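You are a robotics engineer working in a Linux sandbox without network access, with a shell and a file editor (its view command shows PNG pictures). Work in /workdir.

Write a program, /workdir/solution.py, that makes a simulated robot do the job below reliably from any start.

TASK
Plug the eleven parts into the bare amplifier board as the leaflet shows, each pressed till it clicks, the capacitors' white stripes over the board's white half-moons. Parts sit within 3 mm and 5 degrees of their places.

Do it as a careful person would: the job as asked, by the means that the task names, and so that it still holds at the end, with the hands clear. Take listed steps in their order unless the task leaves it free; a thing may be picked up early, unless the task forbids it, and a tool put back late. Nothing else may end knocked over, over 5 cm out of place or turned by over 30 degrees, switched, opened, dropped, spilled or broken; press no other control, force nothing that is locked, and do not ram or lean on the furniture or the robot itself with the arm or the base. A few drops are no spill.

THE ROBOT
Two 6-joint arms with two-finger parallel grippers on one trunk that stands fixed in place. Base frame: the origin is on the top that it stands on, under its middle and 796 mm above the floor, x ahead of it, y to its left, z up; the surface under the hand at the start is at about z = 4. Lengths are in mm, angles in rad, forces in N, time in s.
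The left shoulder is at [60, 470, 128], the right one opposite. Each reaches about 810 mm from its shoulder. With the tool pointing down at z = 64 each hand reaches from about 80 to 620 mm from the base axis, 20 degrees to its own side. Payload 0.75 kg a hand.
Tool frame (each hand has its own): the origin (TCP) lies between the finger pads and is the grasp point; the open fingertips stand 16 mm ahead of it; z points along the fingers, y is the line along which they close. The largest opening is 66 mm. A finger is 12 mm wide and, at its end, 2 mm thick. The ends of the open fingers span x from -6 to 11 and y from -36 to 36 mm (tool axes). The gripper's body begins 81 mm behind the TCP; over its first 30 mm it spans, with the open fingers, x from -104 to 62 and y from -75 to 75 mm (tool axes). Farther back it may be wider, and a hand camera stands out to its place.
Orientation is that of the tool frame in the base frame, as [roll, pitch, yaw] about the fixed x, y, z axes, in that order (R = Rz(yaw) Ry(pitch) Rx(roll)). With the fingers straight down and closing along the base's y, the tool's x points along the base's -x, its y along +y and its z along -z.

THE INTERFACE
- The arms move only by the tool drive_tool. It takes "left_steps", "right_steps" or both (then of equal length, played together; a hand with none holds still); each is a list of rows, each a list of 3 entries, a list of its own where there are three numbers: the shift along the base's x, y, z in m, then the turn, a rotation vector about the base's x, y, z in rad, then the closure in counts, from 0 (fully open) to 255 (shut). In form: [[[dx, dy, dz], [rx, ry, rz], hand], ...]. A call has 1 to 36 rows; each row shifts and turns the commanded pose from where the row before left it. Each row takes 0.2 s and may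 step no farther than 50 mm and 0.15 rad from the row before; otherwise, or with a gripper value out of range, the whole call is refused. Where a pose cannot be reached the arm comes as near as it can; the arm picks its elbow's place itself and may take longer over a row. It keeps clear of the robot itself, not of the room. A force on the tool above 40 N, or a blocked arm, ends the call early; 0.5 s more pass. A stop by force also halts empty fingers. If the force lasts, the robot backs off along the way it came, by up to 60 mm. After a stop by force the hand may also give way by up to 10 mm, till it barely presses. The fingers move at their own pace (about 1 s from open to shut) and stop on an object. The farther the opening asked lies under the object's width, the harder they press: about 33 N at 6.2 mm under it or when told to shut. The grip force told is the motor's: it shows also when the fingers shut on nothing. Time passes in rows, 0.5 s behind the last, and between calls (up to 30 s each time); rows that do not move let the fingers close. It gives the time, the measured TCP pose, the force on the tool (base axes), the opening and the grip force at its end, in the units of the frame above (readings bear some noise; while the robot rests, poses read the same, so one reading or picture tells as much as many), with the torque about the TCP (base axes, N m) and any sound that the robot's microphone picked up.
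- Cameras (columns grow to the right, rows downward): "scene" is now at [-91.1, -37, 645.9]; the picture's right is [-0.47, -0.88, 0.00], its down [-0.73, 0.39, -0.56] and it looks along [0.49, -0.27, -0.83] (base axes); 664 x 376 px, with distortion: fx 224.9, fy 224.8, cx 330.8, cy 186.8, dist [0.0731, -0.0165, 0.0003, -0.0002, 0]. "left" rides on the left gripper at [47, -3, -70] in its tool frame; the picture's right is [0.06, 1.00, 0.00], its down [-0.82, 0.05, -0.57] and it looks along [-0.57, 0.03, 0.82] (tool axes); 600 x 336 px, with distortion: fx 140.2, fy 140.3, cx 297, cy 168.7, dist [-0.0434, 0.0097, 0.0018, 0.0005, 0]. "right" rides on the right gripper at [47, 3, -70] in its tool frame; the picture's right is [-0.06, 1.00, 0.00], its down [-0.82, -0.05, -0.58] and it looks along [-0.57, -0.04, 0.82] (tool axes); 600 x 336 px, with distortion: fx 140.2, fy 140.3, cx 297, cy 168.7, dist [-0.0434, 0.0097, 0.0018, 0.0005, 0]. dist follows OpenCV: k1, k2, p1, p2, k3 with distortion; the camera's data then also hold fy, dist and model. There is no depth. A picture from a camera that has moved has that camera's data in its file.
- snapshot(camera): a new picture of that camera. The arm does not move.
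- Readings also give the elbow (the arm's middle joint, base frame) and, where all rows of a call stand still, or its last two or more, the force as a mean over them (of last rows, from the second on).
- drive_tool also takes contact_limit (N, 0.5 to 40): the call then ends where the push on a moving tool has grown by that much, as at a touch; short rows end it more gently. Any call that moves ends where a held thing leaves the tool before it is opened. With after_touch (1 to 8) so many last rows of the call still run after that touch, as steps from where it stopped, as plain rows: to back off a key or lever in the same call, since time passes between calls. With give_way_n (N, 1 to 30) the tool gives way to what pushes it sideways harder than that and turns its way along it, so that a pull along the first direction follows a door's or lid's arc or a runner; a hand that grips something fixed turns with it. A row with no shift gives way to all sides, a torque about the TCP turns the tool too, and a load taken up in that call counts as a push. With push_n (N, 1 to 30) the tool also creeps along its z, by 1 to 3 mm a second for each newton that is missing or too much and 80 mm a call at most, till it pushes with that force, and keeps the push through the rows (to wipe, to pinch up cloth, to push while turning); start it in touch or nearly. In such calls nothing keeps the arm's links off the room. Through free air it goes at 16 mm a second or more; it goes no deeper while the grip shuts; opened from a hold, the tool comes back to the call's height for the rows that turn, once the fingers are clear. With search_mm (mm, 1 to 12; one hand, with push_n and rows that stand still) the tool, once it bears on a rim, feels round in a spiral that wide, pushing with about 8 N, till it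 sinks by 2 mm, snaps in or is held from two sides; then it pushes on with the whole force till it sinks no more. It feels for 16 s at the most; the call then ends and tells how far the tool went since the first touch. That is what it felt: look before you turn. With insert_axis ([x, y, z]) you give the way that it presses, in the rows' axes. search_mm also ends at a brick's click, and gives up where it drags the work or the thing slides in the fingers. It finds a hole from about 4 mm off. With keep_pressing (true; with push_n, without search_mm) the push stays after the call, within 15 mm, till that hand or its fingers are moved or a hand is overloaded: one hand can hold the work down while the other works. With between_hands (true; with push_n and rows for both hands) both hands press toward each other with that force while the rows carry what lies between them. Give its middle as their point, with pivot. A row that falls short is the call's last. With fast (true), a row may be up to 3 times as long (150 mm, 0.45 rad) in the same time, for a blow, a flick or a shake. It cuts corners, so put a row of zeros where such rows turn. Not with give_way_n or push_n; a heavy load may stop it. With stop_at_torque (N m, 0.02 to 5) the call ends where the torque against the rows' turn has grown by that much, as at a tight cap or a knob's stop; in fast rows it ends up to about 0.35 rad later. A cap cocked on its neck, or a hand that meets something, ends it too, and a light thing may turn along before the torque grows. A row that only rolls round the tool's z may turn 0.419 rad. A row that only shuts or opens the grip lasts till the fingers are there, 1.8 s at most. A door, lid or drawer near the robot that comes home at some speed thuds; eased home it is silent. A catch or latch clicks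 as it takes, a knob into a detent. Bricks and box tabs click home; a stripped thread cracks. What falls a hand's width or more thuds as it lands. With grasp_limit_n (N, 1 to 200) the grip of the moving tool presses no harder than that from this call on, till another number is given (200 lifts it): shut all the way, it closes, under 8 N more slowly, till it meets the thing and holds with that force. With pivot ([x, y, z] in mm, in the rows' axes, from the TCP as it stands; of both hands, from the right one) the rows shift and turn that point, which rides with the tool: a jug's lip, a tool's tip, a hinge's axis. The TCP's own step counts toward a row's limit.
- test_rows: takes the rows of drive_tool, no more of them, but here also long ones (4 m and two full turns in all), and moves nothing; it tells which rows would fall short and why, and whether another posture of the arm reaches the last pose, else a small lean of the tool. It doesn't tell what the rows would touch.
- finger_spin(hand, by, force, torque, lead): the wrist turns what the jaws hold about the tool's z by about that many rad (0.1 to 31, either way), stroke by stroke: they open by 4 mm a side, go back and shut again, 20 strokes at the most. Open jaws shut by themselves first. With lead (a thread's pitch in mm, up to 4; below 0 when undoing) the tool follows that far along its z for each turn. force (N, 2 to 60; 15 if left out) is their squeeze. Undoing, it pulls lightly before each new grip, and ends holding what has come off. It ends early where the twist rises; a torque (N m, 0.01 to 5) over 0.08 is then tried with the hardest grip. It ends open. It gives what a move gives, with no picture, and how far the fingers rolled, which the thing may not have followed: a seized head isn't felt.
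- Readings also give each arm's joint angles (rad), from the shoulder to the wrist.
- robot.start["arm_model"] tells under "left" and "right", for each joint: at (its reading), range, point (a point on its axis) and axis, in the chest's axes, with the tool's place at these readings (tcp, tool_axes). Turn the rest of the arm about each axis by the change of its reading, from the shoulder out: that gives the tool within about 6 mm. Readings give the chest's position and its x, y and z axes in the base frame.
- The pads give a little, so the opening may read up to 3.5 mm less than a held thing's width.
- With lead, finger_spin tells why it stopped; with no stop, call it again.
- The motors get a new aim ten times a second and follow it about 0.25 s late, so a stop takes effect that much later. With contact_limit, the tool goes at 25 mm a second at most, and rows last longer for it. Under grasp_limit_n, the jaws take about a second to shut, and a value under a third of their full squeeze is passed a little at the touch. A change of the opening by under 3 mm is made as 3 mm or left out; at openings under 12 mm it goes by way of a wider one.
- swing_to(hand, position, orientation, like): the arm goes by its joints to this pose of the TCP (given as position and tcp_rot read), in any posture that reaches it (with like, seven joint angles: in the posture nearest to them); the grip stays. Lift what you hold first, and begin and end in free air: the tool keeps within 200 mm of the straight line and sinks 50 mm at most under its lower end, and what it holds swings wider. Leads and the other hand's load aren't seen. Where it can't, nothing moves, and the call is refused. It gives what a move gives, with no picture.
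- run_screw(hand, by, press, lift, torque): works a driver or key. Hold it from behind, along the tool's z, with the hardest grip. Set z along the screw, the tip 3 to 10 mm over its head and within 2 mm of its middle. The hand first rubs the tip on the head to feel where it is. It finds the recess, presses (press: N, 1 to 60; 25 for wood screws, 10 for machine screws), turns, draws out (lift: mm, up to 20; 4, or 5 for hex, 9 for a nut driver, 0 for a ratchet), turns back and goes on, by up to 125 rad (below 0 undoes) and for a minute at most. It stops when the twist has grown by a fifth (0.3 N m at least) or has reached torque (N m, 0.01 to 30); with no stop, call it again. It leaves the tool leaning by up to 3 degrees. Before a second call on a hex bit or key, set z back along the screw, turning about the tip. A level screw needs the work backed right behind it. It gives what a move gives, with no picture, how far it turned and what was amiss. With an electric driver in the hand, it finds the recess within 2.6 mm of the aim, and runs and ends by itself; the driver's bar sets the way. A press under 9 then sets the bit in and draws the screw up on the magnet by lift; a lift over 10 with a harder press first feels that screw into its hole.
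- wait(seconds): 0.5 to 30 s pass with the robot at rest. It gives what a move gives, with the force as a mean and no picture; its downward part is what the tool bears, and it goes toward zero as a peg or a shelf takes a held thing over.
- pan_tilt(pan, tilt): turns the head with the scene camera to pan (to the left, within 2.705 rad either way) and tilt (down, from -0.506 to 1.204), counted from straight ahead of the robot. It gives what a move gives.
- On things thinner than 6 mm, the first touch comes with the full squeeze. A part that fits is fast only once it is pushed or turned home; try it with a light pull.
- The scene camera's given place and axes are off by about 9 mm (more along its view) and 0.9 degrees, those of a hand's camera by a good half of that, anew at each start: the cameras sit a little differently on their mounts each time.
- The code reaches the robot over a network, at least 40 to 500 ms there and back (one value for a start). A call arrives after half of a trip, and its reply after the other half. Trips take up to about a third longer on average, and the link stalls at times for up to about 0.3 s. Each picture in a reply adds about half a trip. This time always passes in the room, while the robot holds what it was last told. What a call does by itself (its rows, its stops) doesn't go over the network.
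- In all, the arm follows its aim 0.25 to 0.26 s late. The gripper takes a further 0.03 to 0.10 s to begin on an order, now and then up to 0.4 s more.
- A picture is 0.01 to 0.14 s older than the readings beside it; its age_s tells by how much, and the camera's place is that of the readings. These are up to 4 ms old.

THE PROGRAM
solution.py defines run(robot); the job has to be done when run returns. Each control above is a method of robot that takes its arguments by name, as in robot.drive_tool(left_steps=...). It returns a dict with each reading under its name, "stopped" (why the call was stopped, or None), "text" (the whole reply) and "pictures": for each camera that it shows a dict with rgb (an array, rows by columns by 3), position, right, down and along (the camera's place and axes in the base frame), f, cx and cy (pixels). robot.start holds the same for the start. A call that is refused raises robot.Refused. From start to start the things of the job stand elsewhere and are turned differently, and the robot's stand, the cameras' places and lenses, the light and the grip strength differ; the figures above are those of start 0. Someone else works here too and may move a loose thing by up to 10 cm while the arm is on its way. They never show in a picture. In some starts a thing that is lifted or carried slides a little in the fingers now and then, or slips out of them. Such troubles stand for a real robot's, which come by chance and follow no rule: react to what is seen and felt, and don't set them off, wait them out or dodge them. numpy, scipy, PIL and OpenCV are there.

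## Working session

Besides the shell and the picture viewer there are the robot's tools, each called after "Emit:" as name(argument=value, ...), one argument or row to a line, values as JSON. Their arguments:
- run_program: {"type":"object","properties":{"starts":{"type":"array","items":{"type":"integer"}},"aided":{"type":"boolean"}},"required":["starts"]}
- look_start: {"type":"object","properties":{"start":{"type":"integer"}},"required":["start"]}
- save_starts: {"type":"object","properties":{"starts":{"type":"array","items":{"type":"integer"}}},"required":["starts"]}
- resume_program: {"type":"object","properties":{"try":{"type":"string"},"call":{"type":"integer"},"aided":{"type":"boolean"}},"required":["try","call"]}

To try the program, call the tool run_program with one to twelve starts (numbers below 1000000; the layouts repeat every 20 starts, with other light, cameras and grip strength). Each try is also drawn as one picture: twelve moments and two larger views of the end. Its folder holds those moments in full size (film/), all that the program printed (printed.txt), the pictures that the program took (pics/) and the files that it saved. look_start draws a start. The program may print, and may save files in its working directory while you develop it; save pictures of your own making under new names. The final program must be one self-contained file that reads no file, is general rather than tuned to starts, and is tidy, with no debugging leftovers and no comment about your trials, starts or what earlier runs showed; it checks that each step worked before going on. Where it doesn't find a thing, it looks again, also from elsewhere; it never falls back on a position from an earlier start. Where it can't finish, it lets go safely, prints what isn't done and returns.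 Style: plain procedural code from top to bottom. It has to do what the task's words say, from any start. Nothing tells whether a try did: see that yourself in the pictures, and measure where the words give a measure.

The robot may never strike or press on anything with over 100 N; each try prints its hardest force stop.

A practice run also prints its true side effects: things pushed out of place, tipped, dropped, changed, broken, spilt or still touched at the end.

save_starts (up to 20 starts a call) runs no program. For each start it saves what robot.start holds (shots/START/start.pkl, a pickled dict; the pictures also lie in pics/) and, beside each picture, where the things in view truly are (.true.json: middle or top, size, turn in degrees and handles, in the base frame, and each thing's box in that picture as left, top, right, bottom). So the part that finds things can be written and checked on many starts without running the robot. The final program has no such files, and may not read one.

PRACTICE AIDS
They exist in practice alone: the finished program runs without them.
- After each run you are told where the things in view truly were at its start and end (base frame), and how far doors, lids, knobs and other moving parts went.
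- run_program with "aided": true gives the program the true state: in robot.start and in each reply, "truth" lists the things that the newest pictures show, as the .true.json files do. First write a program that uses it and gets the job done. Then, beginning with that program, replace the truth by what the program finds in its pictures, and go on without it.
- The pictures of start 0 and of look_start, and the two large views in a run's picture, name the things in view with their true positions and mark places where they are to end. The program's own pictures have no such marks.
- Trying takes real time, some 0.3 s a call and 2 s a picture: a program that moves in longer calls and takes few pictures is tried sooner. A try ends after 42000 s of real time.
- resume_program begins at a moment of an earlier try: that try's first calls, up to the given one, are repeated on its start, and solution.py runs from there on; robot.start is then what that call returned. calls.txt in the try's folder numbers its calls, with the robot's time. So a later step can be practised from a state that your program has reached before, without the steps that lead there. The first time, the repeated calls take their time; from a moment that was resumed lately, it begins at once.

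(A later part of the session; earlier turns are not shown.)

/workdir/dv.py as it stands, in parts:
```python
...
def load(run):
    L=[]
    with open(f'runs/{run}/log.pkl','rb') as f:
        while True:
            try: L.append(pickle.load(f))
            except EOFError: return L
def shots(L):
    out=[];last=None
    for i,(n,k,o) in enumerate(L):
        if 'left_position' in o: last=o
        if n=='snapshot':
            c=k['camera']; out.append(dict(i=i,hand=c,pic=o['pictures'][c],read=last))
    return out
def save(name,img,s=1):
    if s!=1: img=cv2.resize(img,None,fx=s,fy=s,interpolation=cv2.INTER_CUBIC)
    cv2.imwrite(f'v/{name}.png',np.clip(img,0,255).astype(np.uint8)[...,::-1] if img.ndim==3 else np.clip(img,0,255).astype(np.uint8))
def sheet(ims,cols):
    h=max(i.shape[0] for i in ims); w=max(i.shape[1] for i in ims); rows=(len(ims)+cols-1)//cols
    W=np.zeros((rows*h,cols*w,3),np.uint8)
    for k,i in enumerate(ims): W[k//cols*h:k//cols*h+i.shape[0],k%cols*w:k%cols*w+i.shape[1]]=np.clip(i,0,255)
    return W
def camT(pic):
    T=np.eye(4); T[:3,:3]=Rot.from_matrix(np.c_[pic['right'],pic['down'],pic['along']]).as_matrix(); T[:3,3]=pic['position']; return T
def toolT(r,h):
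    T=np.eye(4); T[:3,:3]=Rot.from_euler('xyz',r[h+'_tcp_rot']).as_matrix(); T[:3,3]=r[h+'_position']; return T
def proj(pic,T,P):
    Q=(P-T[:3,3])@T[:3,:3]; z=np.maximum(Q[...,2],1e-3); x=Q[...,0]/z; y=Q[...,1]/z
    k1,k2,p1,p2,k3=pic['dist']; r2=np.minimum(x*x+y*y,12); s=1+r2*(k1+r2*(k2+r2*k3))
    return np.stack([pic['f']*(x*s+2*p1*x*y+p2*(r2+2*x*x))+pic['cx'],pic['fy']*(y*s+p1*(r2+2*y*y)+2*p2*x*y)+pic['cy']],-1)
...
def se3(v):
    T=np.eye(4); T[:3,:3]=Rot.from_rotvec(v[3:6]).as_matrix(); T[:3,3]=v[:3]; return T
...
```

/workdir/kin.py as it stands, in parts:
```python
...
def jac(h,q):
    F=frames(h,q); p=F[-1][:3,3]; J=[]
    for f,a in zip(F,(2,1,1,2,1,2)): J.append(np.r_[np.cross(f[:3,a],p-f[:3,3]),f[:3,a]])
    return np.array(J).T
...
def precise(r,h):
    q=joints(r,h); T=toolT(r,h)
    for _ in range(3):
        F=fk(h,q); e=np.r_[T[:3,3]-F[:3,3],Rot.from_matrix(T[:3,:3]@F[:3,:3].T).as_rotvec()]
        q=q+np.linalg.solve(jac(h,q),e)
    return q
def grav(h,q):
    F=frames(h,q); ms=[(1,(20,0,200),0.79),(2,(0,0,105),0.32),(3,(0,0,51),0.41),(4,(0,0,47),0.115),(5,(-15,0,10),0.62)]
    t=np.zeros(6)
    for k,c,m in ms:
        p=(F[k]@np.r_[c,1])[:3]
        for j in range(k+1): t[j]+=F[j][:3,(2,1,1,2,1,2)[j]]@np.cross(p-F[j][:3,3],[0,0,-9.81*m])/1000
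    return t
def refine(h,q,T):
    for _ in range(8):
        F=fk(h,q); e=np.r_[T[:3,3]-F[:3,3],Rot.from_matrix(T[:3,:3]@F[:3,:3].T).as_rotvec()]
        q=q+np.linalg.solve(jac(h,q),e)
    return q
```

```bash
cd /workdir && cat brd.py && cat devlog.py mover.py e4.py && cat t6.py && ls runs runs/006_start12
```

```text
from dv import *
# x,y,spacing,outline w(y),d(x),kind
SITES=np.array([[36,58,20,33,27,0],[36,10,10,24.8,24.8,2],[36,-28,10,24.8,24.8,2],[36,-66,11,19.8,24.9,0],
[0,58,8,19.7,19.7,1],[0,10,17.5,26,14.7,0],[0,-46,7,19.8,19.8,2],
[-36,62,13,21.7,18.2,0],[-36,22,13,21.7,18.2,0],[-36,-20,15,26.8,14.7,0],[-36,-64,15,26.8,14.7,0]],float)
RES=0.2
def template(S=SITES,lw=0.7,rh=1.6,rp=2.9):
    X,Y=np.meshgrid(np.arange(-60,60.01,RES),np.arange(-90,90.01,RES),indexing='ij')
    st=lambda d: np.clip(0.5-d/RES,0,1)
    W=np.zeros(X.shape); 
    for x,y,sp,w,d,k in S:
        dx,dy=X-x,Y-y
        sd=np.maximum(abs(dx)-d/2,abs(dy)-w/2) if k==0 else np.hypot(dx,dy)-w/2
        W=np.maximum(W,st(abs(sd)-lw/2))
        if k==2: W=np.maximum(W,st(np.maximum(sd,dy)))
        r=np.hypot(dx,abs(dy)-sp/2)
        a=st(r-rp); W=W*(1-a)+0.6*a; a=st(r-rh); W=W*(1-a)-0.15*a
    return W.astype(np.float32)
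_R={}
def rays(pic,ss=1):
    if ss not in _R:
        h,w=pic['rgb'].shape[:2]
        u,v=np.meshgrid((np.arange(w*ss)+.5)/ss-.5,(np.arange(h*ss)+.5)/ss-.5)
        xd=(u-pic['cx'])/pic['f']; yd=(v-pic['cy'])/pic['fy']; x,y=xd.copy(),yd.copy(); k1,k2,p1,p2,k3=pic['dist']
        for _ in range(30):
            r2=x*x+y*y; s=1+r2*(k1+r2*(k2+r2*k3)); x=0.5*x+0.5*(xd-2*p1*x*y-p2*(r2+2*x*x))/s; y=0.5*y+0.5*(yd-p1*(r2+2*y*y)-2*p2*x*y)/s
        _R[ss]=np.stack([x,y,np.ones_like(x)],-1).astype(np.float32)
    return _R[ss]
def hit(pic,T,ss=1):
    D=rays(pic,ss)@T[:3,:3].T.astype(np.float32); t=-T[2,3]/np.minimum(D[...,2],-1e-3)
    return (T[0,3]+t*D[...,0]).astype(np.float32),(T[1,3]+t*D[...,1]).astype(np.float32)
def render(pic,T,W,sig):
    X,Y=hit(pic,T,3)
    I=cv2.remap(W,(Y+90)/RES,(X+60)/RES,cv2.INTER_LINEAR)
    return cv2.GaussianBlur(cv2.resize(I,None,fx=1/3,fy=1/3,interpolation=cv2.INTER_AREA),(0,0),sig)
def align(pic,T,W,sigs=(4,3,2,1.5,1,0.5,0,0,0),psf=0.8):
    rgb=pic['rgb'].astype(np.float32); b=cv2.GaussianBlur(rgb,(0,0),1.0)
    Wb=cv2.GaussianBlur(W,(0,0),1.2)
    ok=(b[...,1]>1.25*b[...,0])|(b.min(2)>90)
    ok=cv2.morphologyEx(ok.astype(np.uint8),cv2.MORPH_CLOSE,np.ones((7,7),np.uint8)); ok=cv2.erode(ok,np.ones((5,5),np.uint8))>0
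    for s in sigs:
        X,Y=hit(pic,T); m=ok&(abs(X)<53)&(abs(Y)<82)
        I=rgb[...,0]
        M=render(pic,T,Wb,psf)
        if s:
            mf=m.astype(np.float32); n=cv2.GaussianBlur(mf,(0,0),s)+1e-6
            I=cv2.GaussianBlur(I*mf,(0,0),s)/n; M=cv2.GaussianBlur(M*mf,(0,0),s)/n
        gy,gx=np.gradient(M)
        P=np.c_[X[m],Y[m],0*X[m]]; uv=proj(pic,T,P); J=[]
        for k in range(6):
            e=np.zeros(6); e[k]=0.1 if k<3 else 1e-3
            d=(proj(pic,T@se3(e),P)-uv)/e[k]; J.append(-(gx[m]*d[:,0]+gy[m]*d[:,1]))
        J=np.array(J).T; B=np.c_[M[m],np.ones(m.sum()),X[m]/50,Y[m]/80]; w=np.ones(m.sum())
        for _ in range(3):
            A=np.c_[B,J]; c=np.linalg.solve((A.T*w)@A+np.diag([0]*4+[1e-4]*3+[1]*3),(A.T*w)@I[m]); r=I[m]-A@c; w=1/(1+(r/(4*np.median(abs(r))+3))**2)
        T=T@se3(c[4:]/max(c[0],60))
    return T,dict(n=m.sum(),gain=c[0],rms=np.sqrt(np.mean(r**2)),m=m,B=B,c=c,w=w)
def coarse(pic,T,W):
    o=ortho(pic,T,-110,110,-140,140,0,1.0)[::-1,::-1].astype(np.float32)
    g=np.clip((o[...,1]-o[...,0])/(o[...,1]+10)*2,0,1)
    t=np.zeros((130,190),np.float32); t[10:120,10:180]=1-np.clip(cv2.resize(W,(180,120),interpolation=cv2.INTER_AREA)[5:115,5:175],0,1)
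    best=None
    for sc in (0.9,0.95,1,1.05,1.1):
      for a in (-4,0,4):
        tt=cv2.warpAffine(t,cv2.getRotationMatrix2D((95,65),a,sc),(190,130))
        c=cv2.matchTemplate(g,tt,cv2.TM_CCOEFF_NORMED); _,v,_,l=cv2.minMaxLoc(c)
        if best is None or v>best[0]: best=(v,sc,a,l)
    v,sc,a,l=best; c=np.array([l[1]+65-110,l[0]+95-140,0.])
    T=T.copy(); T[:3,3]=(T[:3,3]-c)/sc
    return se3([0,0,0,0,0,-np.radians(a)])@T
import pickle
class Logged:
    def __init__(s,robot):
        s.r=robot; s.start=robot.start; s.Refused=robot.Refused; s.f=open('log.pkl','wb'); pickle.dump(('start',{},dict(robot.start)),s.f)
    def __getattr__(s,n):
        def call(**k):
            o=getattr(s.r,n)(**k); pickle.dump((n,k,dict(o)),s.f); s.f.flush(); return o
        return call
import numpy as np
from scipy.spatial.transform import Rotation as Rot
def pose(r,h): return np.array(r[h+'_position']), Rot.from_euler('xyz',r[h+'_tcp_rot'])
DOWN=Rot.from_matrix(np.diag([-1.,1,-1]))
CMD={}
def init(robot):
    for h in ('left','right'): CMD[h]=list(pose(robot.start,h))+[0]
def go(robot,h,p,R=None,g=None,v=25,hold=2,**k):
    p0,R0,g0=CMD[h]
    R=R0 if R is None else R; g=g0 if g is None else g
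    d=np.array(p,float)-p0; rv=(R*R0.inv()).as_rotvec()
    n=int(max(np.ceil(np.linalg.norm(d)/v),np.ceil(np.linalg.norm(rv)/0.12),1))
    rows=[[list(d/n/1000),list(rv/n),g]]*n+[[[0,0,0],[0,0,0],g]]*hold
    r=robot.drive_tool(**{h+'_steps':rows},**k)
    CMD[h]=[np.array(p,float),R,g]
    p1,R1=pose(r,h)
    if r['stopped'] or np.linalg.norm(p1-p)>15:
        print(h,'want',np.round(p),'got',p1,r['stopped'],r['text'][:200].split('clock')[0]); CMD[h]=[p1,R1,g]
    return r
def ori(yaw=0,pitch=0,roll=0): return Rot.from_euler('ZYX',[yaw,pitch,roll],degrees=True)*DOWN
def run(robot):
    robot=Logged(robot); init(robot)
    go(robot,'right',[250,-250,220],DOWN,v=40,hold=0)
    go(robot,'left',[190,100,130],ori(0,35,0),v=40,hold=1)
    for g in (0,80,160,210,0):
        go(robot,'left',[190,100,130],g=g,hold=4); robot.snapshot(camera='left')
    go(robot,'left',[230,200,220],DOWN,v=40,hold=0)
    go(robot,'right',[190,-130,130],ori(0,35,0),v=40,hold=1)
    for g in (0,80,160,210,0):
        go(robot,'right',[190,-130,130],g=g,hold=4); robot.snapshot(camera='right')
    go(robot,'right',[250,-250,250],DOWN,v=40,hold=0)
    R=Rot.from_euler('x',-90,degrees=True)*ori(90,0,0)
    print(R.as_matrix())
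    r=robot.swing_to(hand='left',position=[200,20,140],orientation=list(R.as_euler('xyz'))); print(r['text'])
    CMD['left']=list(pose(r,'left'))+[0]
    for a in (0,90):
        go(robot,'left',[200,20,140],R*Rot.from_euler('z',a,degrees=True),v=40)
        for p in ([240,20,255],[250,90,265]):
            go(robot,'right',p,DOWN,v=40,hold=1); robot.snapshot(camera='right')
        go(robot,'right',[240,-50,270],DOWN,v=40,hold=0)
from kin import *
O=pickle.load(open('obs.pkl','rb'))
def pred(p,o):
    h,q,g,sg,X,T,i=o
    a=p[4:40] if h=='right' else p[40:76]
    return np.linalg.inv(se3([357+p[0],-105+p[1],20+p[2],0,0,p[3]]))@se3(a[30:36])@fk(h,q+a[:6]+a[6:12]*g+a[18:24]*sg+a[24:30]*np.tanh(g/0.03))@X@se3(a[12:18])
z=1e-7
for name,c,b,t,base in (('offs',z,z,z,z),('compl',.02,z,z,z),('backl',z,.01,z,z),('gravplay',z,z,.01,z),('base',z,z,z,1),('c+b',.02,.01,z,z),('all',.02,.01,.01,1)):
    sig=np.r_[.3,.3,3,.005,np.tile(np.r_[[.03]*6,c*np.array([0,.2,.2,1,1,1])+z,3,3,6,.01,.01,.01,[b]*6,[t]*6,base*np.array([3,3,3,.01,.01,.01])],2)]
    def res(x):
        p=x*sig
        return np.r_[np.concatenate([v6(se3([0,0,-150,0,0,0])@np.linalg.inv(o[5])@pred(p,o)@se3([0,0,150,0,0,0]))/[.2,.2,.4,.002,.002,.002] for o in O]),x]
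    x=np.zeros(76)
    for it in range(3):
        r=res(x)
        if it<2: J=np.array([(res(x+e*1e-3)-r)/1e-3 for e in np.eye(76)]).T
        x-=np.linalg.lstsq(J,r,rcond=None)[0]
    p=x*sig; r=res(x); E=(r[:6*len(O)].reshape(-1,6)*[.2,.2,.4,.115,.115,.115]); print(name,round(r@r),p[:4],np.sqrt((E**2).mean(0)))
    if name in('all','c+b'):
        for a in (p[4:40],p[40:]): print('  ',np.degrees(a[:6]),np.degrees(a[6:12]),a[12:15],np.degrees(a[15:18]),np.degrees(a[18:24]),np.degrees(a[24:30]),a[30:33],np.degrees(a[33:]))
runs:
002_start1
003_start12
004_start12
005_start11
005_start32
005_start4
006_start12
006_start2
006_start3

runs/006_start12:
calls.txt
film
film.png
log.pkl
pics
printed.txt
solution.py
```

```bash
cd /workdir && cat > t7.py <<'E'
from dv import *
for run in ('006_start12','006_start2','006_start3'):
    S=shots(load(run))
    if run=='006_start12':
        save('a',sheet([s['pic']['rgb'][::-1,::-1] for s in S[:10]][0:4]+[s['pic']['rgb'][::-1,::-1] for s in S[5:7]],2),1.4)
        save('b',sheet([s['pic']['rgb'][::-1,::-1] for s in S[10:14]],2),1.5)
    for s in S[:10]: print(s['hand'],s['read'][s['hand']+'_opening'],end='; ')
    print()
E
python t7.py
```

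```text
left 66.0; left 45.0; left 25.0; left 12.0; left 66.0; right 66.0; right 45.0; right 25.0; right 12.0; right 66.0; 
left 66.1; left 45.1; left 24.8; left 11.9; left 65.8; right 66.1; right 45.1; right 24.8; right 11.9; right 66.1; 
left 66.0; left 45.0; left 25.1; left 12.1; left 65.4; right 66.0; right 45.0; right 25.1; right 12.1; right 65.7; 
```

View /workdir/v/a.png

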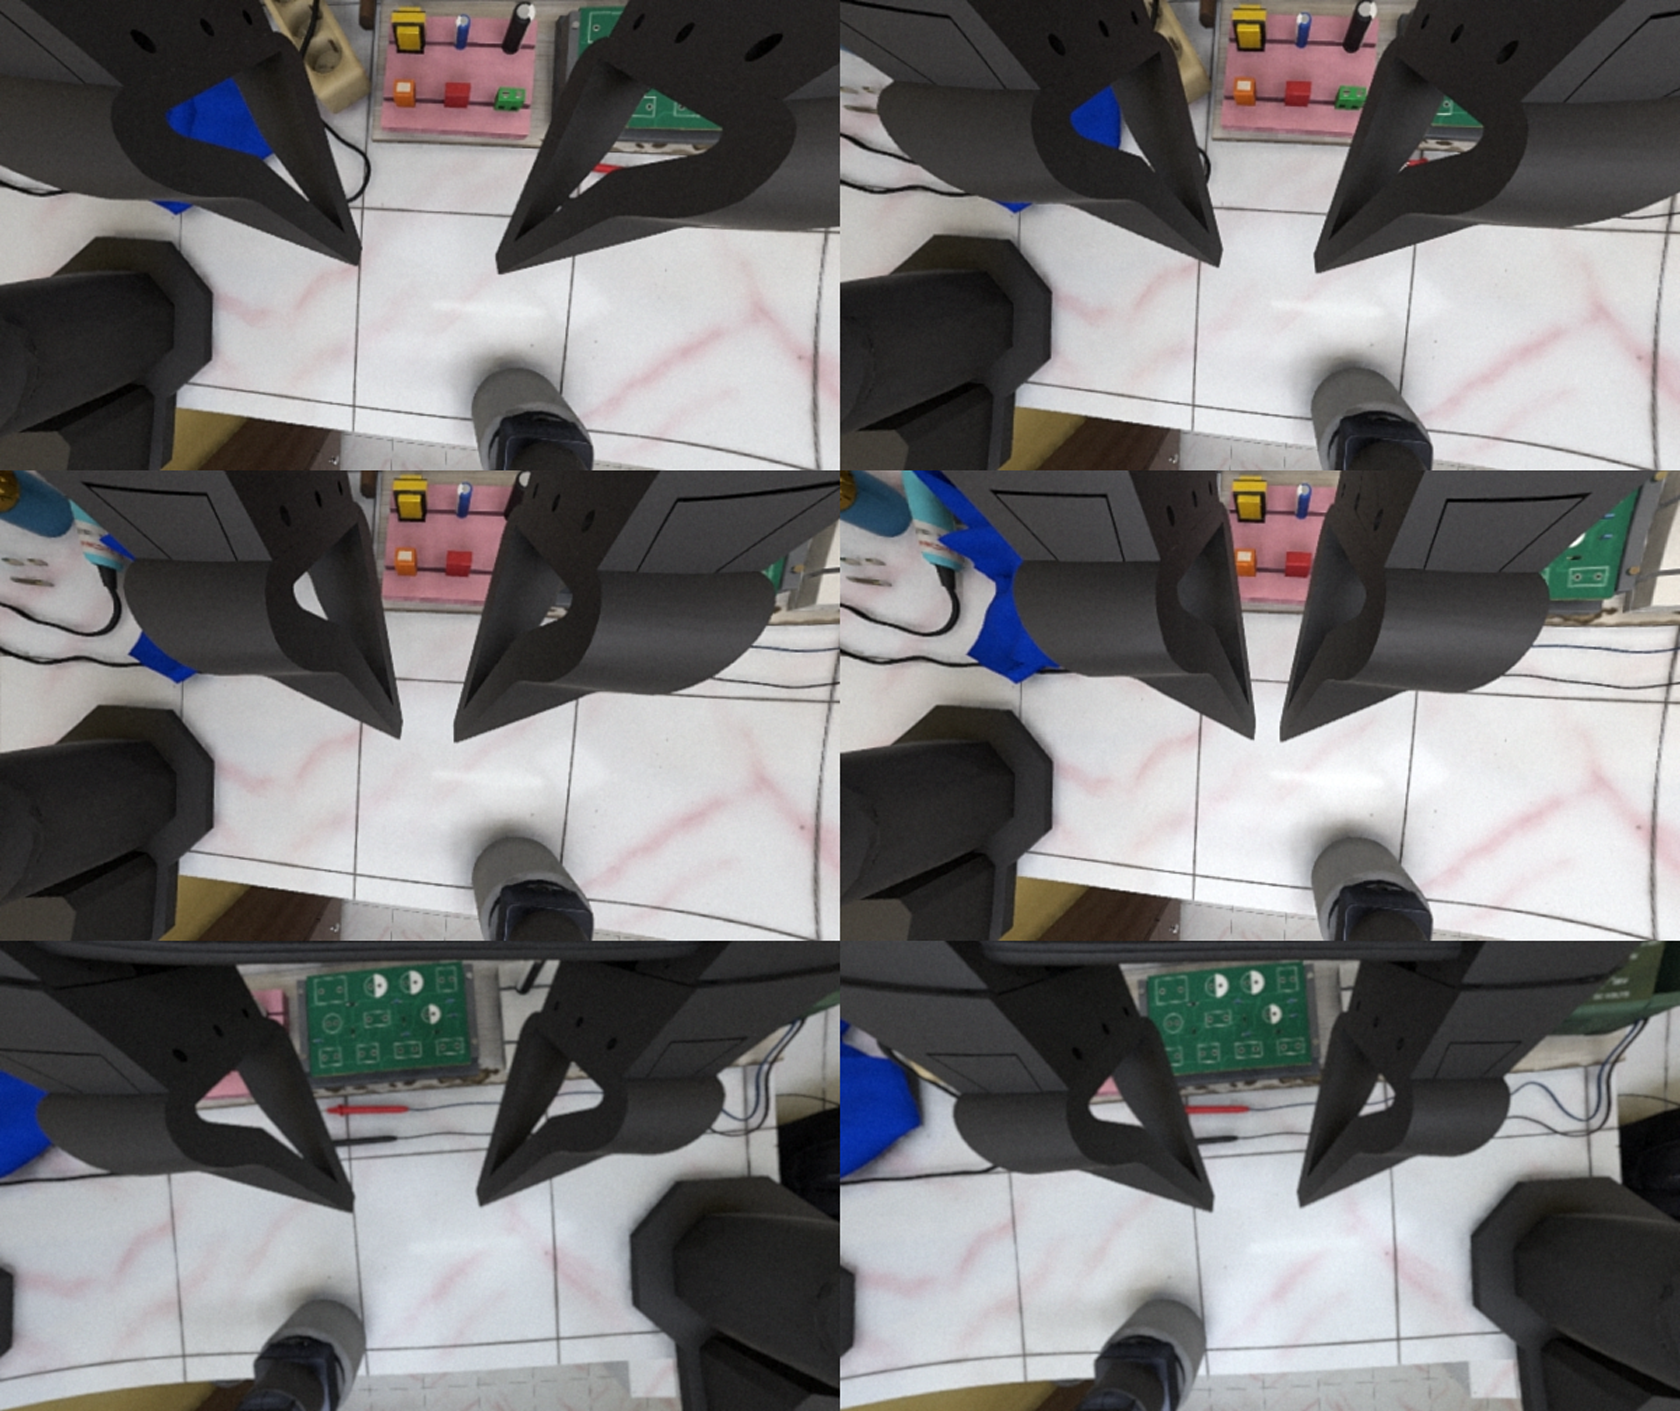

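View /workdir/v/b.png

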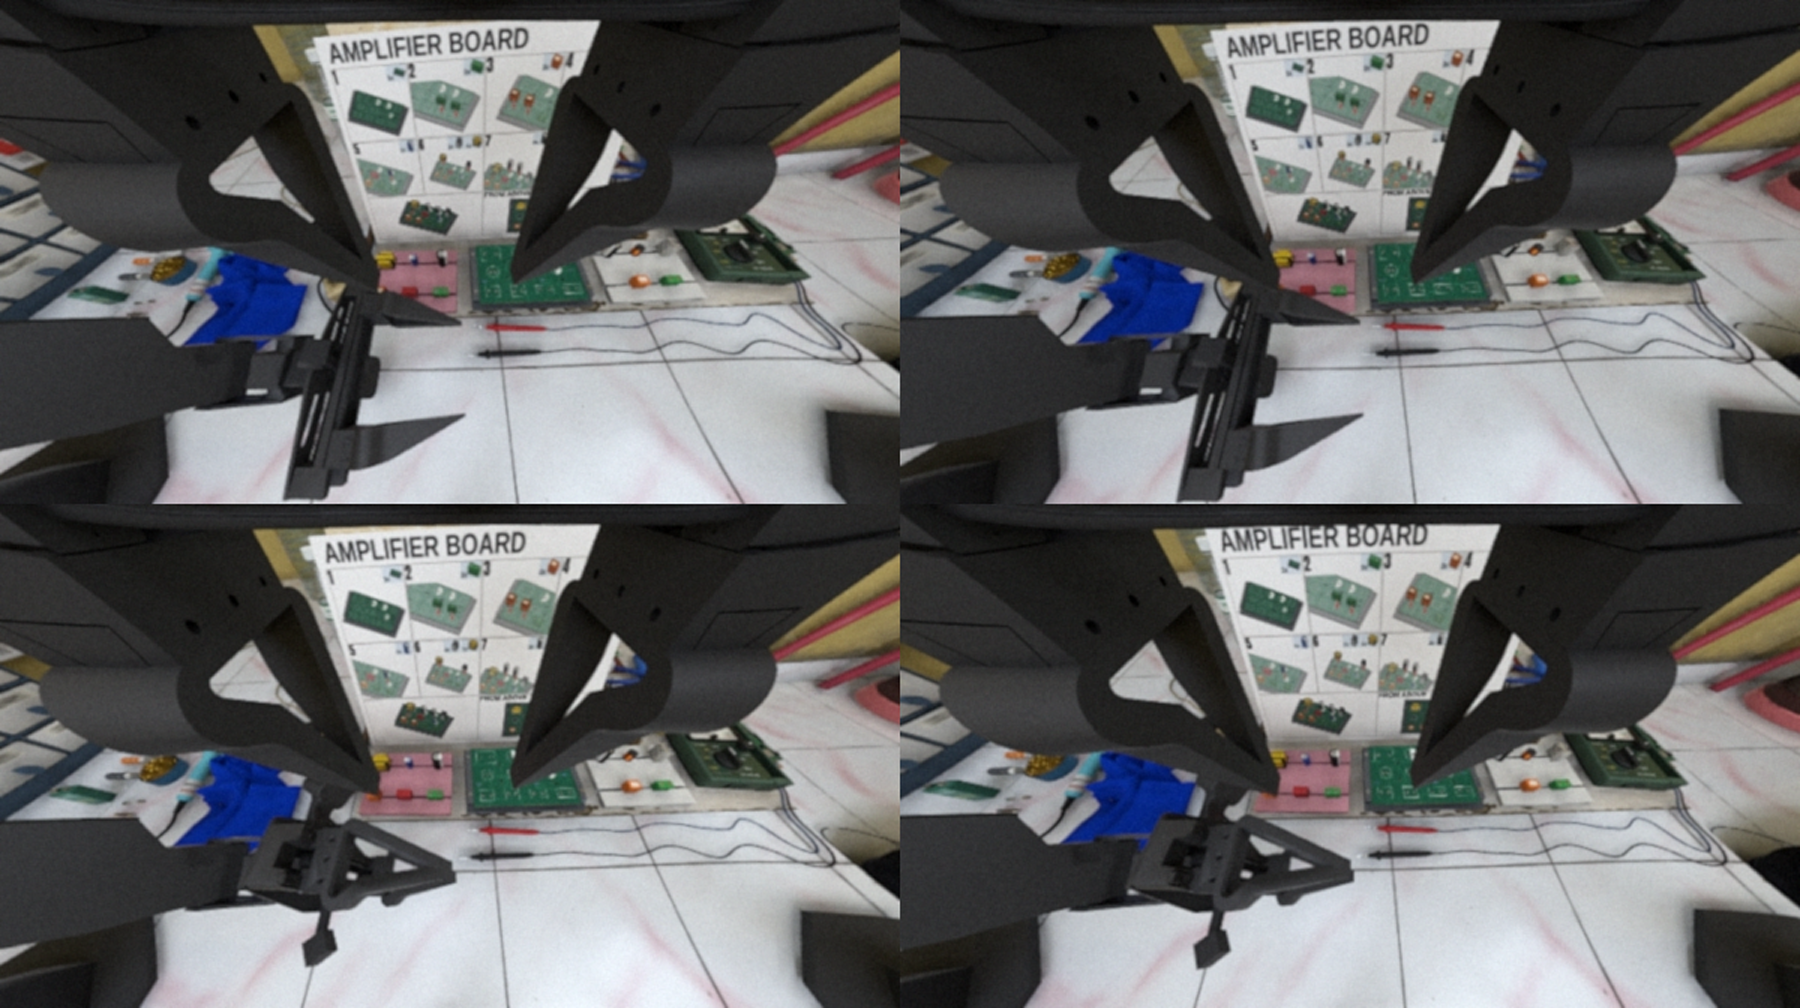

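View /workdir/runs/006_start12/film.png

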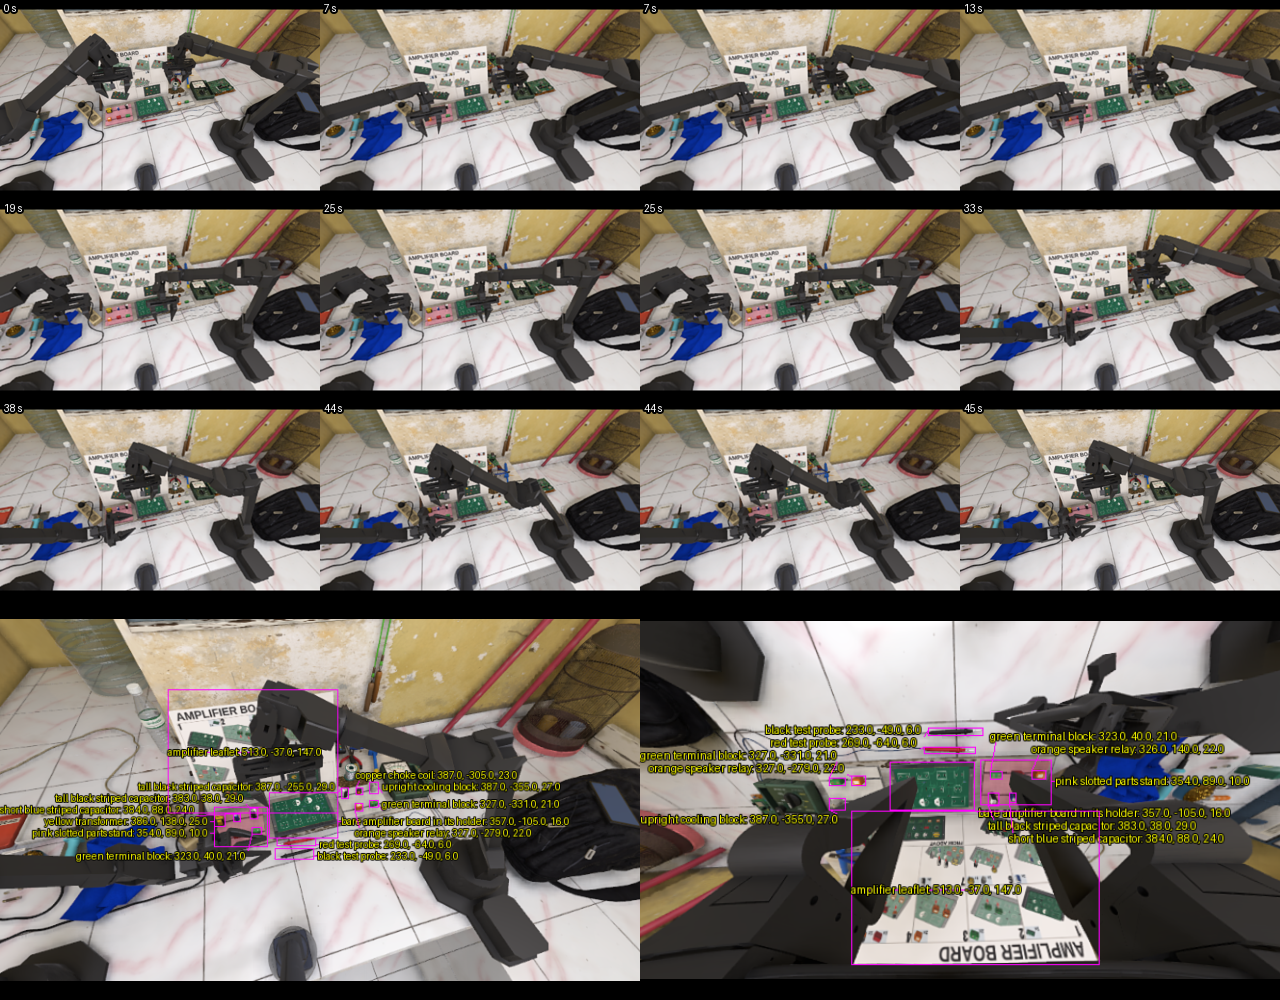

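```bash
cd /workdir && cat t4.py | head -50; cat > t8.py <<'E'
from kin import *
DOWN=np.diag([-1.,1,-1])
for run in ('004_start12','006_start2','006_start3','005_start4'):
  L=load(run)
  for h in ('right','left'):
    r=L[0][2]; q=precise(r,h); C=toolT(r,h).copy(); C[:3,:3]=DOWN; C[2,3]+=7; D=[]
    for n,k,o in L[1:]:
        if n=='swing_to' and k['hand']==h: break
        if n=='drive_tool' and h+'_steps' in k:
            for d,rv,g in k[h+'_steps']:
                C[:3,3]+=np.array(d)*1000; C[:3,:3]=Rot.from_rotvec(rv).as_matrix()@C[:3,:3]
            if np.linalg.norm(C[:3,3]-o[h+'_position'])>17 or o['stopped']: break
            q=precise(o,h); qc=refine(h,q,C)
            F=np.array(o.get(h+'_mean force',o[h+'_force'])); tau=jac(h,q).T@np.r_[F/1000,o[h+'_moment']]
            D.append(np.r_[qc-q,tau,grav(h,q)])
    D=np.array(D)
    if len(D)<6: continue
    print(run,h,len(D))
    for j in range(6):
        A=np.c_[D[:,j],np.ones(len(D))]; c=np.linalg.lstsq(A,D[:,6+j],rcond=None)[0]; print('  ',j,c,np.std(D[:,6+j]).round(3),np.std(D[:,6+j]-A@c).round(3),np.corrcoef(D[:,j],D[:,6+j])[0,1].round(2))
E
python t8.py; python -c "
from dv import *
L=load('006_start2'); print(L[3][2]['text'] if L[3][0]=='drive_tool' else '')"
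```

```text
from kin import *
from scipy.optimize import least_squares
for run,h,nmax in (('004_start12','right',95),('004_start12','left',18),('005_start11','left',8)):
    L=load(run); T0=toolT(L[0][2],h); q0=precise(L[0][2],h)
    calls=[(k[h+'_steps'],precise(o,h)) for nm,k,o in L if nm=='drive_tool' and h+'_steps' in k][:nmax]
    def seq(off):
        C=T0.copy(); C[:3,3]+=off[:3]; C[:3,:3]=Rot.from_rotvec(off[3:]).as_matrix()@C[:3,:3]; qc=q0; out=[]
        for rows,q in calls:
            a=[]
            for r in rows:
                C[:3,3]+=np.array(r[0])*1000; C[:3,:3]=Rot.from_rotvec(r[1]).as_matrix()@C[:3,:3]
                F=fk(h,qc); J=jac(h,qc)
                for _ in range(4):
                    F=fk(h,qc); qc=qc+np.linalg.solve(J,np.r_[C[:3,3]-F[:3,3],Rot.from_matrix(C[:3,:3]@F[:3,:3].T).as_rotvec()])
                a.append(qc)
            out.append(np.array(a))
        return out
    S0=seq(np.zeros(6)); sc=np.array([1,1,1,.003,.003,.003]); D=[seq(np.eye(6)[j]*sc) for j in range(6)]
    G=[grav(h,q) for _,q in calls]
    def res(p,show=False):
        r=[]; qm=q0.copy()
        for i,(rows,q) in enumerate(calls):
            a=S0[i]+sum((D[j][i]-S0[i])*p[j] for j in range(6))+p[12:18]*G[i]/1000
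            for qc in a: qm=np.clip(qm,qc-p[6:12]/1000,qc+p[6:12]/1000)
            r.append((q-qm)*1000)
            if show and len(rows)>1: print(np.round((a[-1]-q)*1000,1),np.round(r[-1],1))
            qm=q.copy()
        return np.r_[np.ravel(r),p[12:18]*0.05,p[:6]*0.05]
    p=least_squares(res,np.r_[np.zeros(6),2,8,5,3,3,3,np.zeros(6)],loss='soft_l1').x
    print(run,h,'off',p[:6],'band',p[6:12],'sag',p[12:],L[0][2][h+'_tcp_rot']); res(p,True)
004_start12 right 74
   0 [-8.69  0.02] 0.211 0.209 -0.11
   1 [15.26  0.56] 0.497 0.475 0.3
   2 [-141.59   -2.12] 1.403 0.614 -0.9
   3 [-4.53  0.01] 0.097 0.096 -0.11
   4 [152.21  -1.47] 0.849 0.563 0.75
   5 [-1.05  0.  ] 0.021 0.02 -0.19
006_start2 right 9
   0 [14.58  0.03] 0.217 0.21 0.24
   1 [-3.71  0.02] 0.192 0.112 -0.81
   2 [0.59 0.46] 0.821 0.819 0.06
   3 [-22.23  -0.06] 0.131 0.081 -0.79
   4 [-3.39  0.27] 0.53 0.506 -0.3
   5 [-1.25  0.02] 0.023 0.022 -0.25
006_start2 left 7
   0 [-1.12  0.08] 0.095 0.095 -0.06
   1 [-4.93 -0.2 ] 0.115 0.111 -0.26
   2 [-57.74  -1.13] 0.593 0.385 -0.76
   3 [ 6.04 -0.03] 0.068 0.062 0.43
   4 [39.25 -0.41] 0.309 0.19 0.79
   5 [1.16 0.01] 0.017 0.016 0.26
006_start3 right 9
   0 [-40.14   0.2 ] 0.161 0.137 -0.53
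   1 [-1.05  0.04] 0.175 0.169 -0.25
   2 [-0.98  0.4 ] 0.744 0.739 -0.11
   3 [-17.96  -0.08] 0.099 0.056 -0.82
   4 [-0.14  0.19] 0.522 0.522 -0.01
   5 [-4.31  0.01] 0.031 0.023 -0.68
006_start3 left 7
   0 [13.63  0.34] 0.184 0.18 0.2
   1 [32.19  0.69] 0.092 0.046 0.87
   2 [-19.03  -1.42] 0.195 0.156 -0.6
   3 [24.54 -0.11] 0.15 0.091 0.8
   4 [ 0.75 -0.97] 0.092 0.092 0.03
   5 [-1.79 -0.02] 0.02 0.019 -0.32
005_start4 right 7
   0 [-51.57   0.06] 0.341 0.314 -0.39
   1 [ 4.09 -0.03] 0.359 0.358 0.1
   2 [-171.44   -1.69] 1.422 0.595 -0.91
   3 [31.97 -0.08] 0.153 0.128 0.55
   4 [125.42  -0.24] 0.801 0.635 0.61
   5 [ 2.68 -0.02] 0.04 0.038 0.32
005_start4 left 9
   0 [-40.62   0.13] 0.207 0.154 -0.67
   1 [17.3   0.34] 0.504 0.432 0.52
   2 [-73.75  -1.16] 1.792 1.455 -0.58
   3 [ 4.52 -0.01] 0.061 0.056 0.39
   4 [17.23 -0.47] 1.272 1.253 0.17
   5 [-0.   -0.01] 0.017 0.017 -0.1
clock: 4.7
left_position: [189.7, 102.5, 131.2]
left_tcp_rot: [-3.14, -0.604, -3.138]
left_force: [1.6, -1.4, 1.2]
left_mean force: [1.47, -2.17, 1.28]
left_moment: [0.09, -0.02, -0.04]
left_opening: 66.1
left_finger_force: 0.0
left_joint angles: [0.986, 0.339, 0.0, 1.557, 0.496, 1.602, 0.915]
left_elbow: [146.2, 340.0, 390.8]
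right_position: [250.6, -252.0, 222.4]
right_tcp_rot: [-3.14, 0.0, 3.142]
right_force: [2.6, 2.9, 2.0]
right_mean force: [2.53, 2.74, 1.57]
right_moment: [-0.07, 0.02, 0.02]
right_opening: 66.1
right_finger_force: 0.0
right_joint angles: [0.853, -0.229, 0.0, 1.838, 0.0, 1.534, 0.852]
right_elbow: [54.0, -476.9, 434.0]
left joints allow a turn about the tool's z of: [3.84, -2.094]
chest position: [0.2, -0.0, 128.2]
chest axes: [[1.0, 0.0, 0.0], [0.0, 1.0, 0.0], [0.0, 0.0, 1.0]]
head pan, tilt: [-0.414, 1.087]
```

```bash
cd /workdir && cat > t7.py <<'E'
from dv import *
ims=[]
for run in ('006_start12','006_start2'):
    S=shots(load(run))
    for i in (0,2,5,7):
        im=S[i]['pic']['rgb'][::-1,::-1][60:220,210:390].astype(np.float32)
        ims.append(cv2.resize(255*(im/255)**0.6,None,fx=2.6,fy=2.6,interpolation=cv2.INTER_CUBIC))
save('a',sheet(ims,4))
S=shots(load('006_start12'))
ims=[cv2.resize(255*(S[i]['pic']['rgb'][::-1,::-1][170:336,130:330]/255.)**0.5,None,fx=4.5,fy=4.5,interpolation=cv2.INTER_CUBIC) for i in (10,12)]
save('b',sheet(ims,2))
E
python t7.py
```

```text
(no output)
```

View /workdir/v/a.png

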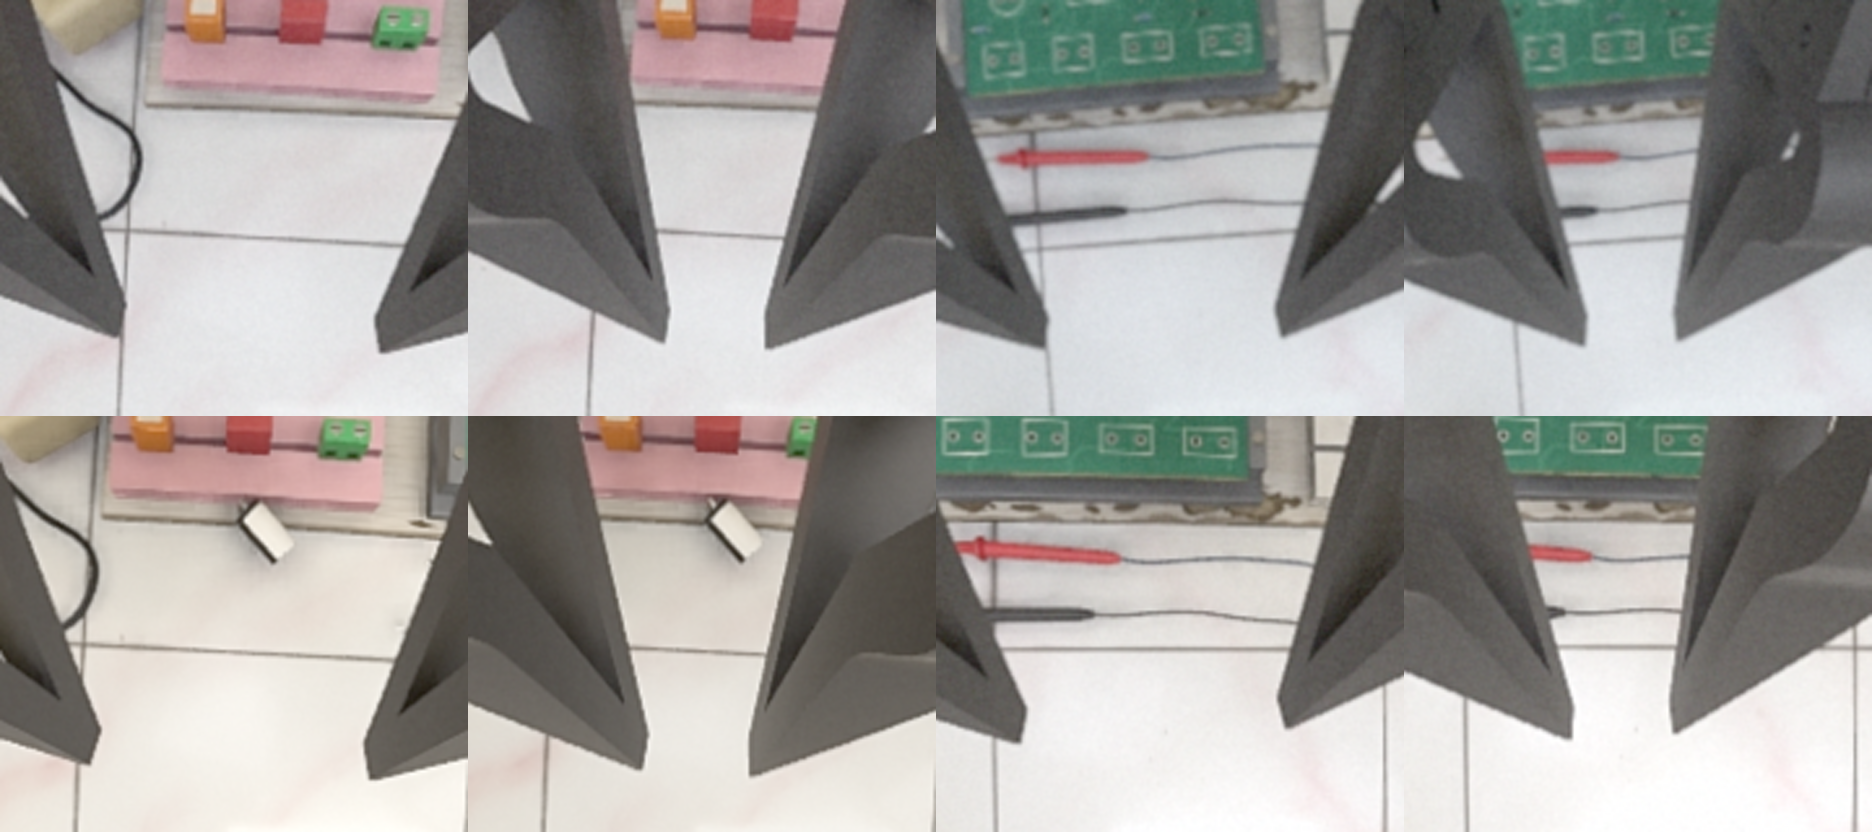

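View /workdir/v/b.png

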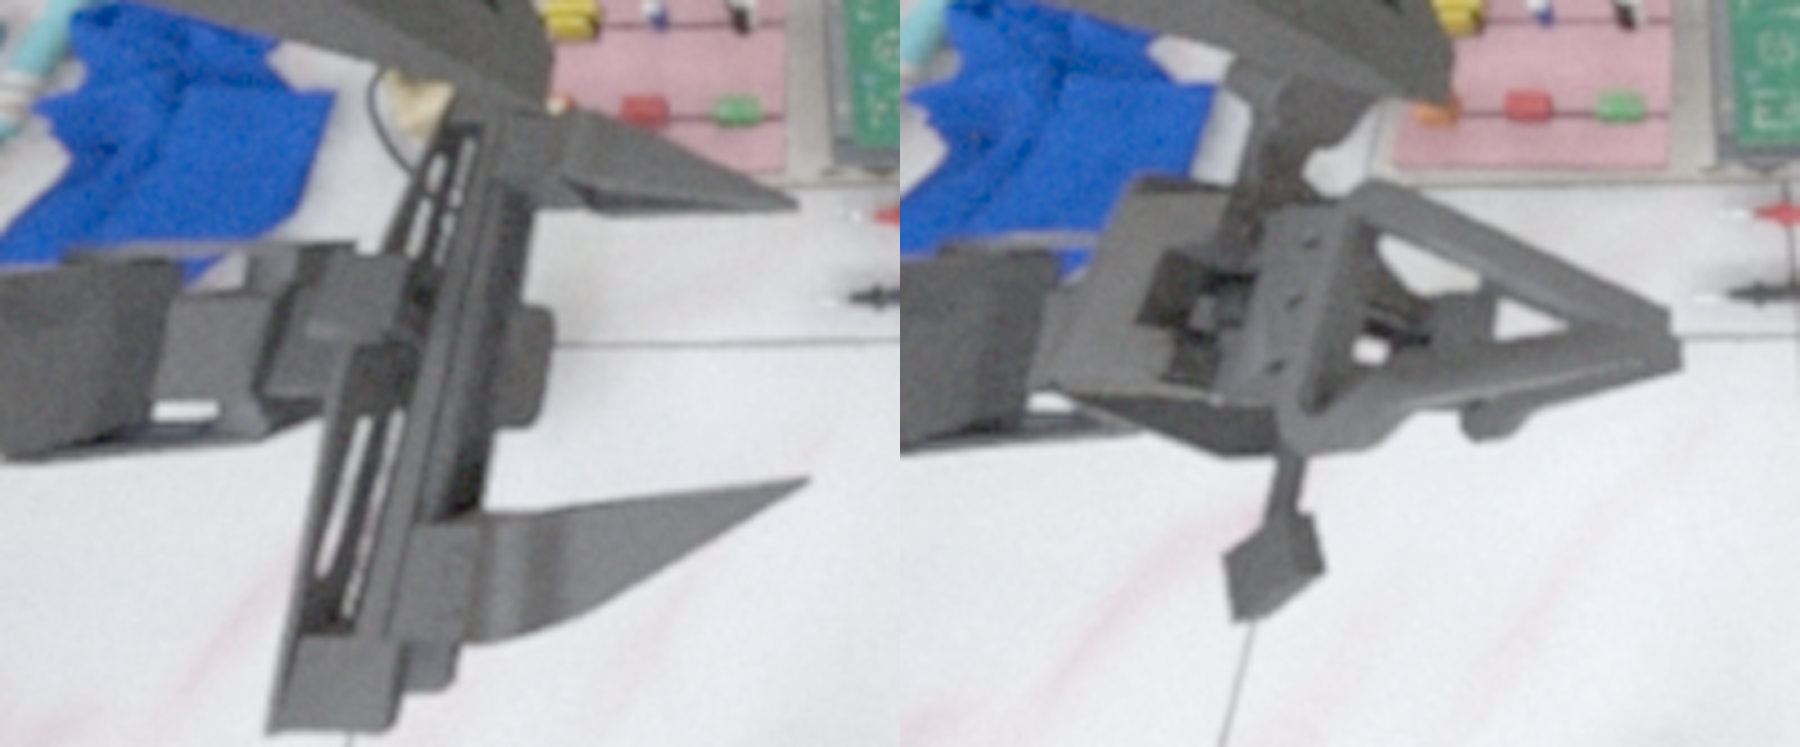

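```bash
cd /workdir && cat > t9.py <<'E'
from dv import *
from scipy.optimize import least_squares
from scipy.ndimage import map_coordinates
cams=[]
for run in ('006_start12','006_start2','006_start3'):
    S=shots(load(run))
    for h,ss in (('left',S[:4]),('right',S[5:9])):
        X=np.linalg.inv(toolT(ss[0]['read'],h))@camT(ss[0]['pic']); X[:3,3]=(47.3,-3,-70.6) if h=='left' else (47.3,2.7,-69.2)
        cams.append((h,X,[(s['pic'],s['read'][h+'_opening']) for s in ss]))
# g: far tip x, near tip x, tip dy, far(x,y at z=-40), nearouter (x,y at z=-20), 
g0=np.array([-1.4,8.2,0,-14,5,19,13.,0.5,0])
def segs(g,o,s):
    y=o/2
    A=np.array([g[0],y+g[2],16]);B=np.array([g[1],y+g[2],16]);F=np.array([g[3],y+g[4],-40]);N=np.array([g[5],y+g[6],-20]);B2=np.array([g[1],y+g[2]+g[7],16])
    L=[F+(A-F)*t for t in np.linspace(0,.96,20)]+[A+(B-A)*t for t in np.linspace(.2,.8,5)]+[B2+(N-B2)*t for t in np.linspace(.05,.9,14)]
    D=[A-F]*20+[B-A]*5+[N-B2]*14
    return np.array(L)*[1,s,1],np.array(D)*[1,s,1]
def measure(pic,X,P,D,s,R):
    I=pic['rgb'].astype(np.float32).max(2)
    u=proj(pic,X,P); d=proj(pic,X,P+D*1e-3)-u; d/=np.linalg.norm(d,axis=1)[:,None]; n=np.c_[d[:,1],-d[:,0]]*-s
    t=np.arange(-R-4,R+4.01,.25); pts=u[:,None]+n[:,None]*t[:,None]
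    V=map_coordinates(I,[pts[...,1],pts[...,0]],order=1,mode='nearest')
    G=V[:,8:]-V[:,:-8]; G=G*(V[:,:-8]<110); k=G[:,12:-12].argmax(1)+16; out=[];ok=[]
    for i,kk in enumerate(k):
        w=V[i,kk-12:kk+13]; lo,hi=w[:3].mean(),w[-3:].mean()
        ok.append(hi-lo>70 and (np.diff(w)>-2).all()); out.append(t[kk]+3.125-np.sum((w-lo)/(hi-lo+1e-6))*.25)
    return u+n*np.array(out)[:,None],n,np.array(ok)
x=np.r_[g0,np.zeros(7*len(cams))]
for it,R in enumerate((22,12,6,3,2,2)):
    M=[[[measure(pic,X@se3(x[9+7*c:15+7*c]),*segs(x[:9],o,s),s,R) for s in (1,-1)] for pic,o in ps] for c,(h,X,ps) in enumerate(cams)]
    def res(x):
        r=[]
        for c,(h,X,ps) in enumerate(cams):
            a=x[9+7*c:16+7*c]
            for (pic,o),mm in zip(ps,M[c]):
                for s,(u,n,ok) in zip((1,-1),mm): r.append((((proj(pic,X@se3(a),segs(x[:9],o,s)[0])-u)*n).sum(1)+a[6])[ok]/.15)
            r.append(a/[3,3,6,.01,.01,.01,.3])
        return np.r_[np.concatenate(r),(x[:9]-g0)/[.3,3,1,9,9,9,9,1,1]]
    o=least_squares(res,x,loss='soft_l1',max_nfev=12,x_scale=np.r_[np.ones(9),np.tile([1,1,1,.01,.01,.01,1],len(cams))]); x=o.x; print(len(o.fun),np.median(abs(o.fun))*.15,x[:9])
C=np.linalg.inv(o.jac.T@o.jac); print(np.sqrt(np.diag(C))[:9],np.sqrt(np.diag(C))[9:16]*[1,1,1,57,57,57,1])
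for c,(h,X,ps) in enumerate(cams):
    a=x[9+7*c:16+7*c]; print(h,a[:3],np.degrees(a[3:6]),a[6].round(2),(X@se3(a))[:3,3])
ims=[]
for c in (0,1,2,3):
    pic,o=cams[c][2][1]; im=cv2.resize(pic['rgb'],None,fx=4,fy=4,interpolation=cv2.INTER_CUBIC)
    for s,(u,n,ok) in zip((1,-1),M[c][1]):
        for p,k in zip(proj(pic,cams[c][1]@se3(x[9+7*c:15+7*c]),segs(x[:9],o,s)[0]),ok): cv2.circle(im,tuple(int(v) for v in p*4+2),2,(255,0,0) if k else (0,0,255),-1)
    ims.append(im[::-1,::-1][200:880,800:1600])
save('a',sheet(ims,2)); print(cams[0][1],cams[1][1],cams[2][1])
E
python t9.py
```

```text
394 3.6118266123565577 [  6.08   0.93  -5.93 -10.02   0.88  10.15  11.29   0.63   0.  ]
520 2.2258992759582945 [ 5.21  6.83 -6.04 -6.27 -3.14  1.45  7.76  5.57 -0.  ]
465 0.7747682882827963 [ 5.04  7.75 -4.11 -4.49 -5.65 -2.29  4.4   6.   -0.  ]
447 0.24042898706104765 [ 4.21  8.61 -3.04 -1.68 -4.99 -8.98  6.4   5.33  0.  ]
456 0.2240433765823351 [  3.69   6.36  -2.51  -0.2   -4.57 -10.71   7.08   5.85   0.  ]
489 0.1796987785303168 [ -0.8    1.52  -1.82   3.41  -4.17 -12.32   7.69   5.89  -0.  ]
[0.97 2.6  0.38 2.07 0.21 2.69 0.44 0.79 1.  ] [0.82 1.22 2.74 0.51 0.54 0.37 0.47]
left [-3.79 -1.54 -0.92] [ 0.02 -0.56 -0.1 ] -4.16 [ 48.86  -6.89 -70.47]
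right [ -1.37  21.34 -16.95] [ 0.17  3.64 -4.08] -1.43 [ 39.69   0.91 -95.34]
left [ -2.01 -33.03  26.24] [0.33 0.3  0.76] 0.05 [ 59.06  -5.73 -30.13]
right [ 0.25  9.35 -9.73] [-1.58  1.2  -3.55] -1.9 [ 45.24   2.82 -82.54]
left [  1.66  21.12 -10.18] [ 1.31  2.67 -5.13] -2.31 [ 35.99  -0.62 -91.06]
right [  2.56 -26.42  16.98] [0.37 0.02 0.01] 1.26 [ 59.01   5.91 -40.12]
[[  0.06  -0.82  -0.57  47.3 ]
 [  1.     0.05   0.03  -3.  ]
 [  0.    -0.57   0.82 -70.6 ]
 [  0.     0.     0.     1.  ]] [[ -0.06  -0.82  -0.57  47.3 ]
 [  1.    -0.05  -0.03   2.7 ]
 [  0.    -0.58   0.82 -69.2 ]
 [  0.     0.     0.     1.  ]] [[  0.06  -0.82  -0.57  47.3 ]
 [  1.     0.05   0.03  -3.  ]
 [  0.    -0.58   0.82 -70.6 ]
 [  0.     0.     0.     1.  ]]
```

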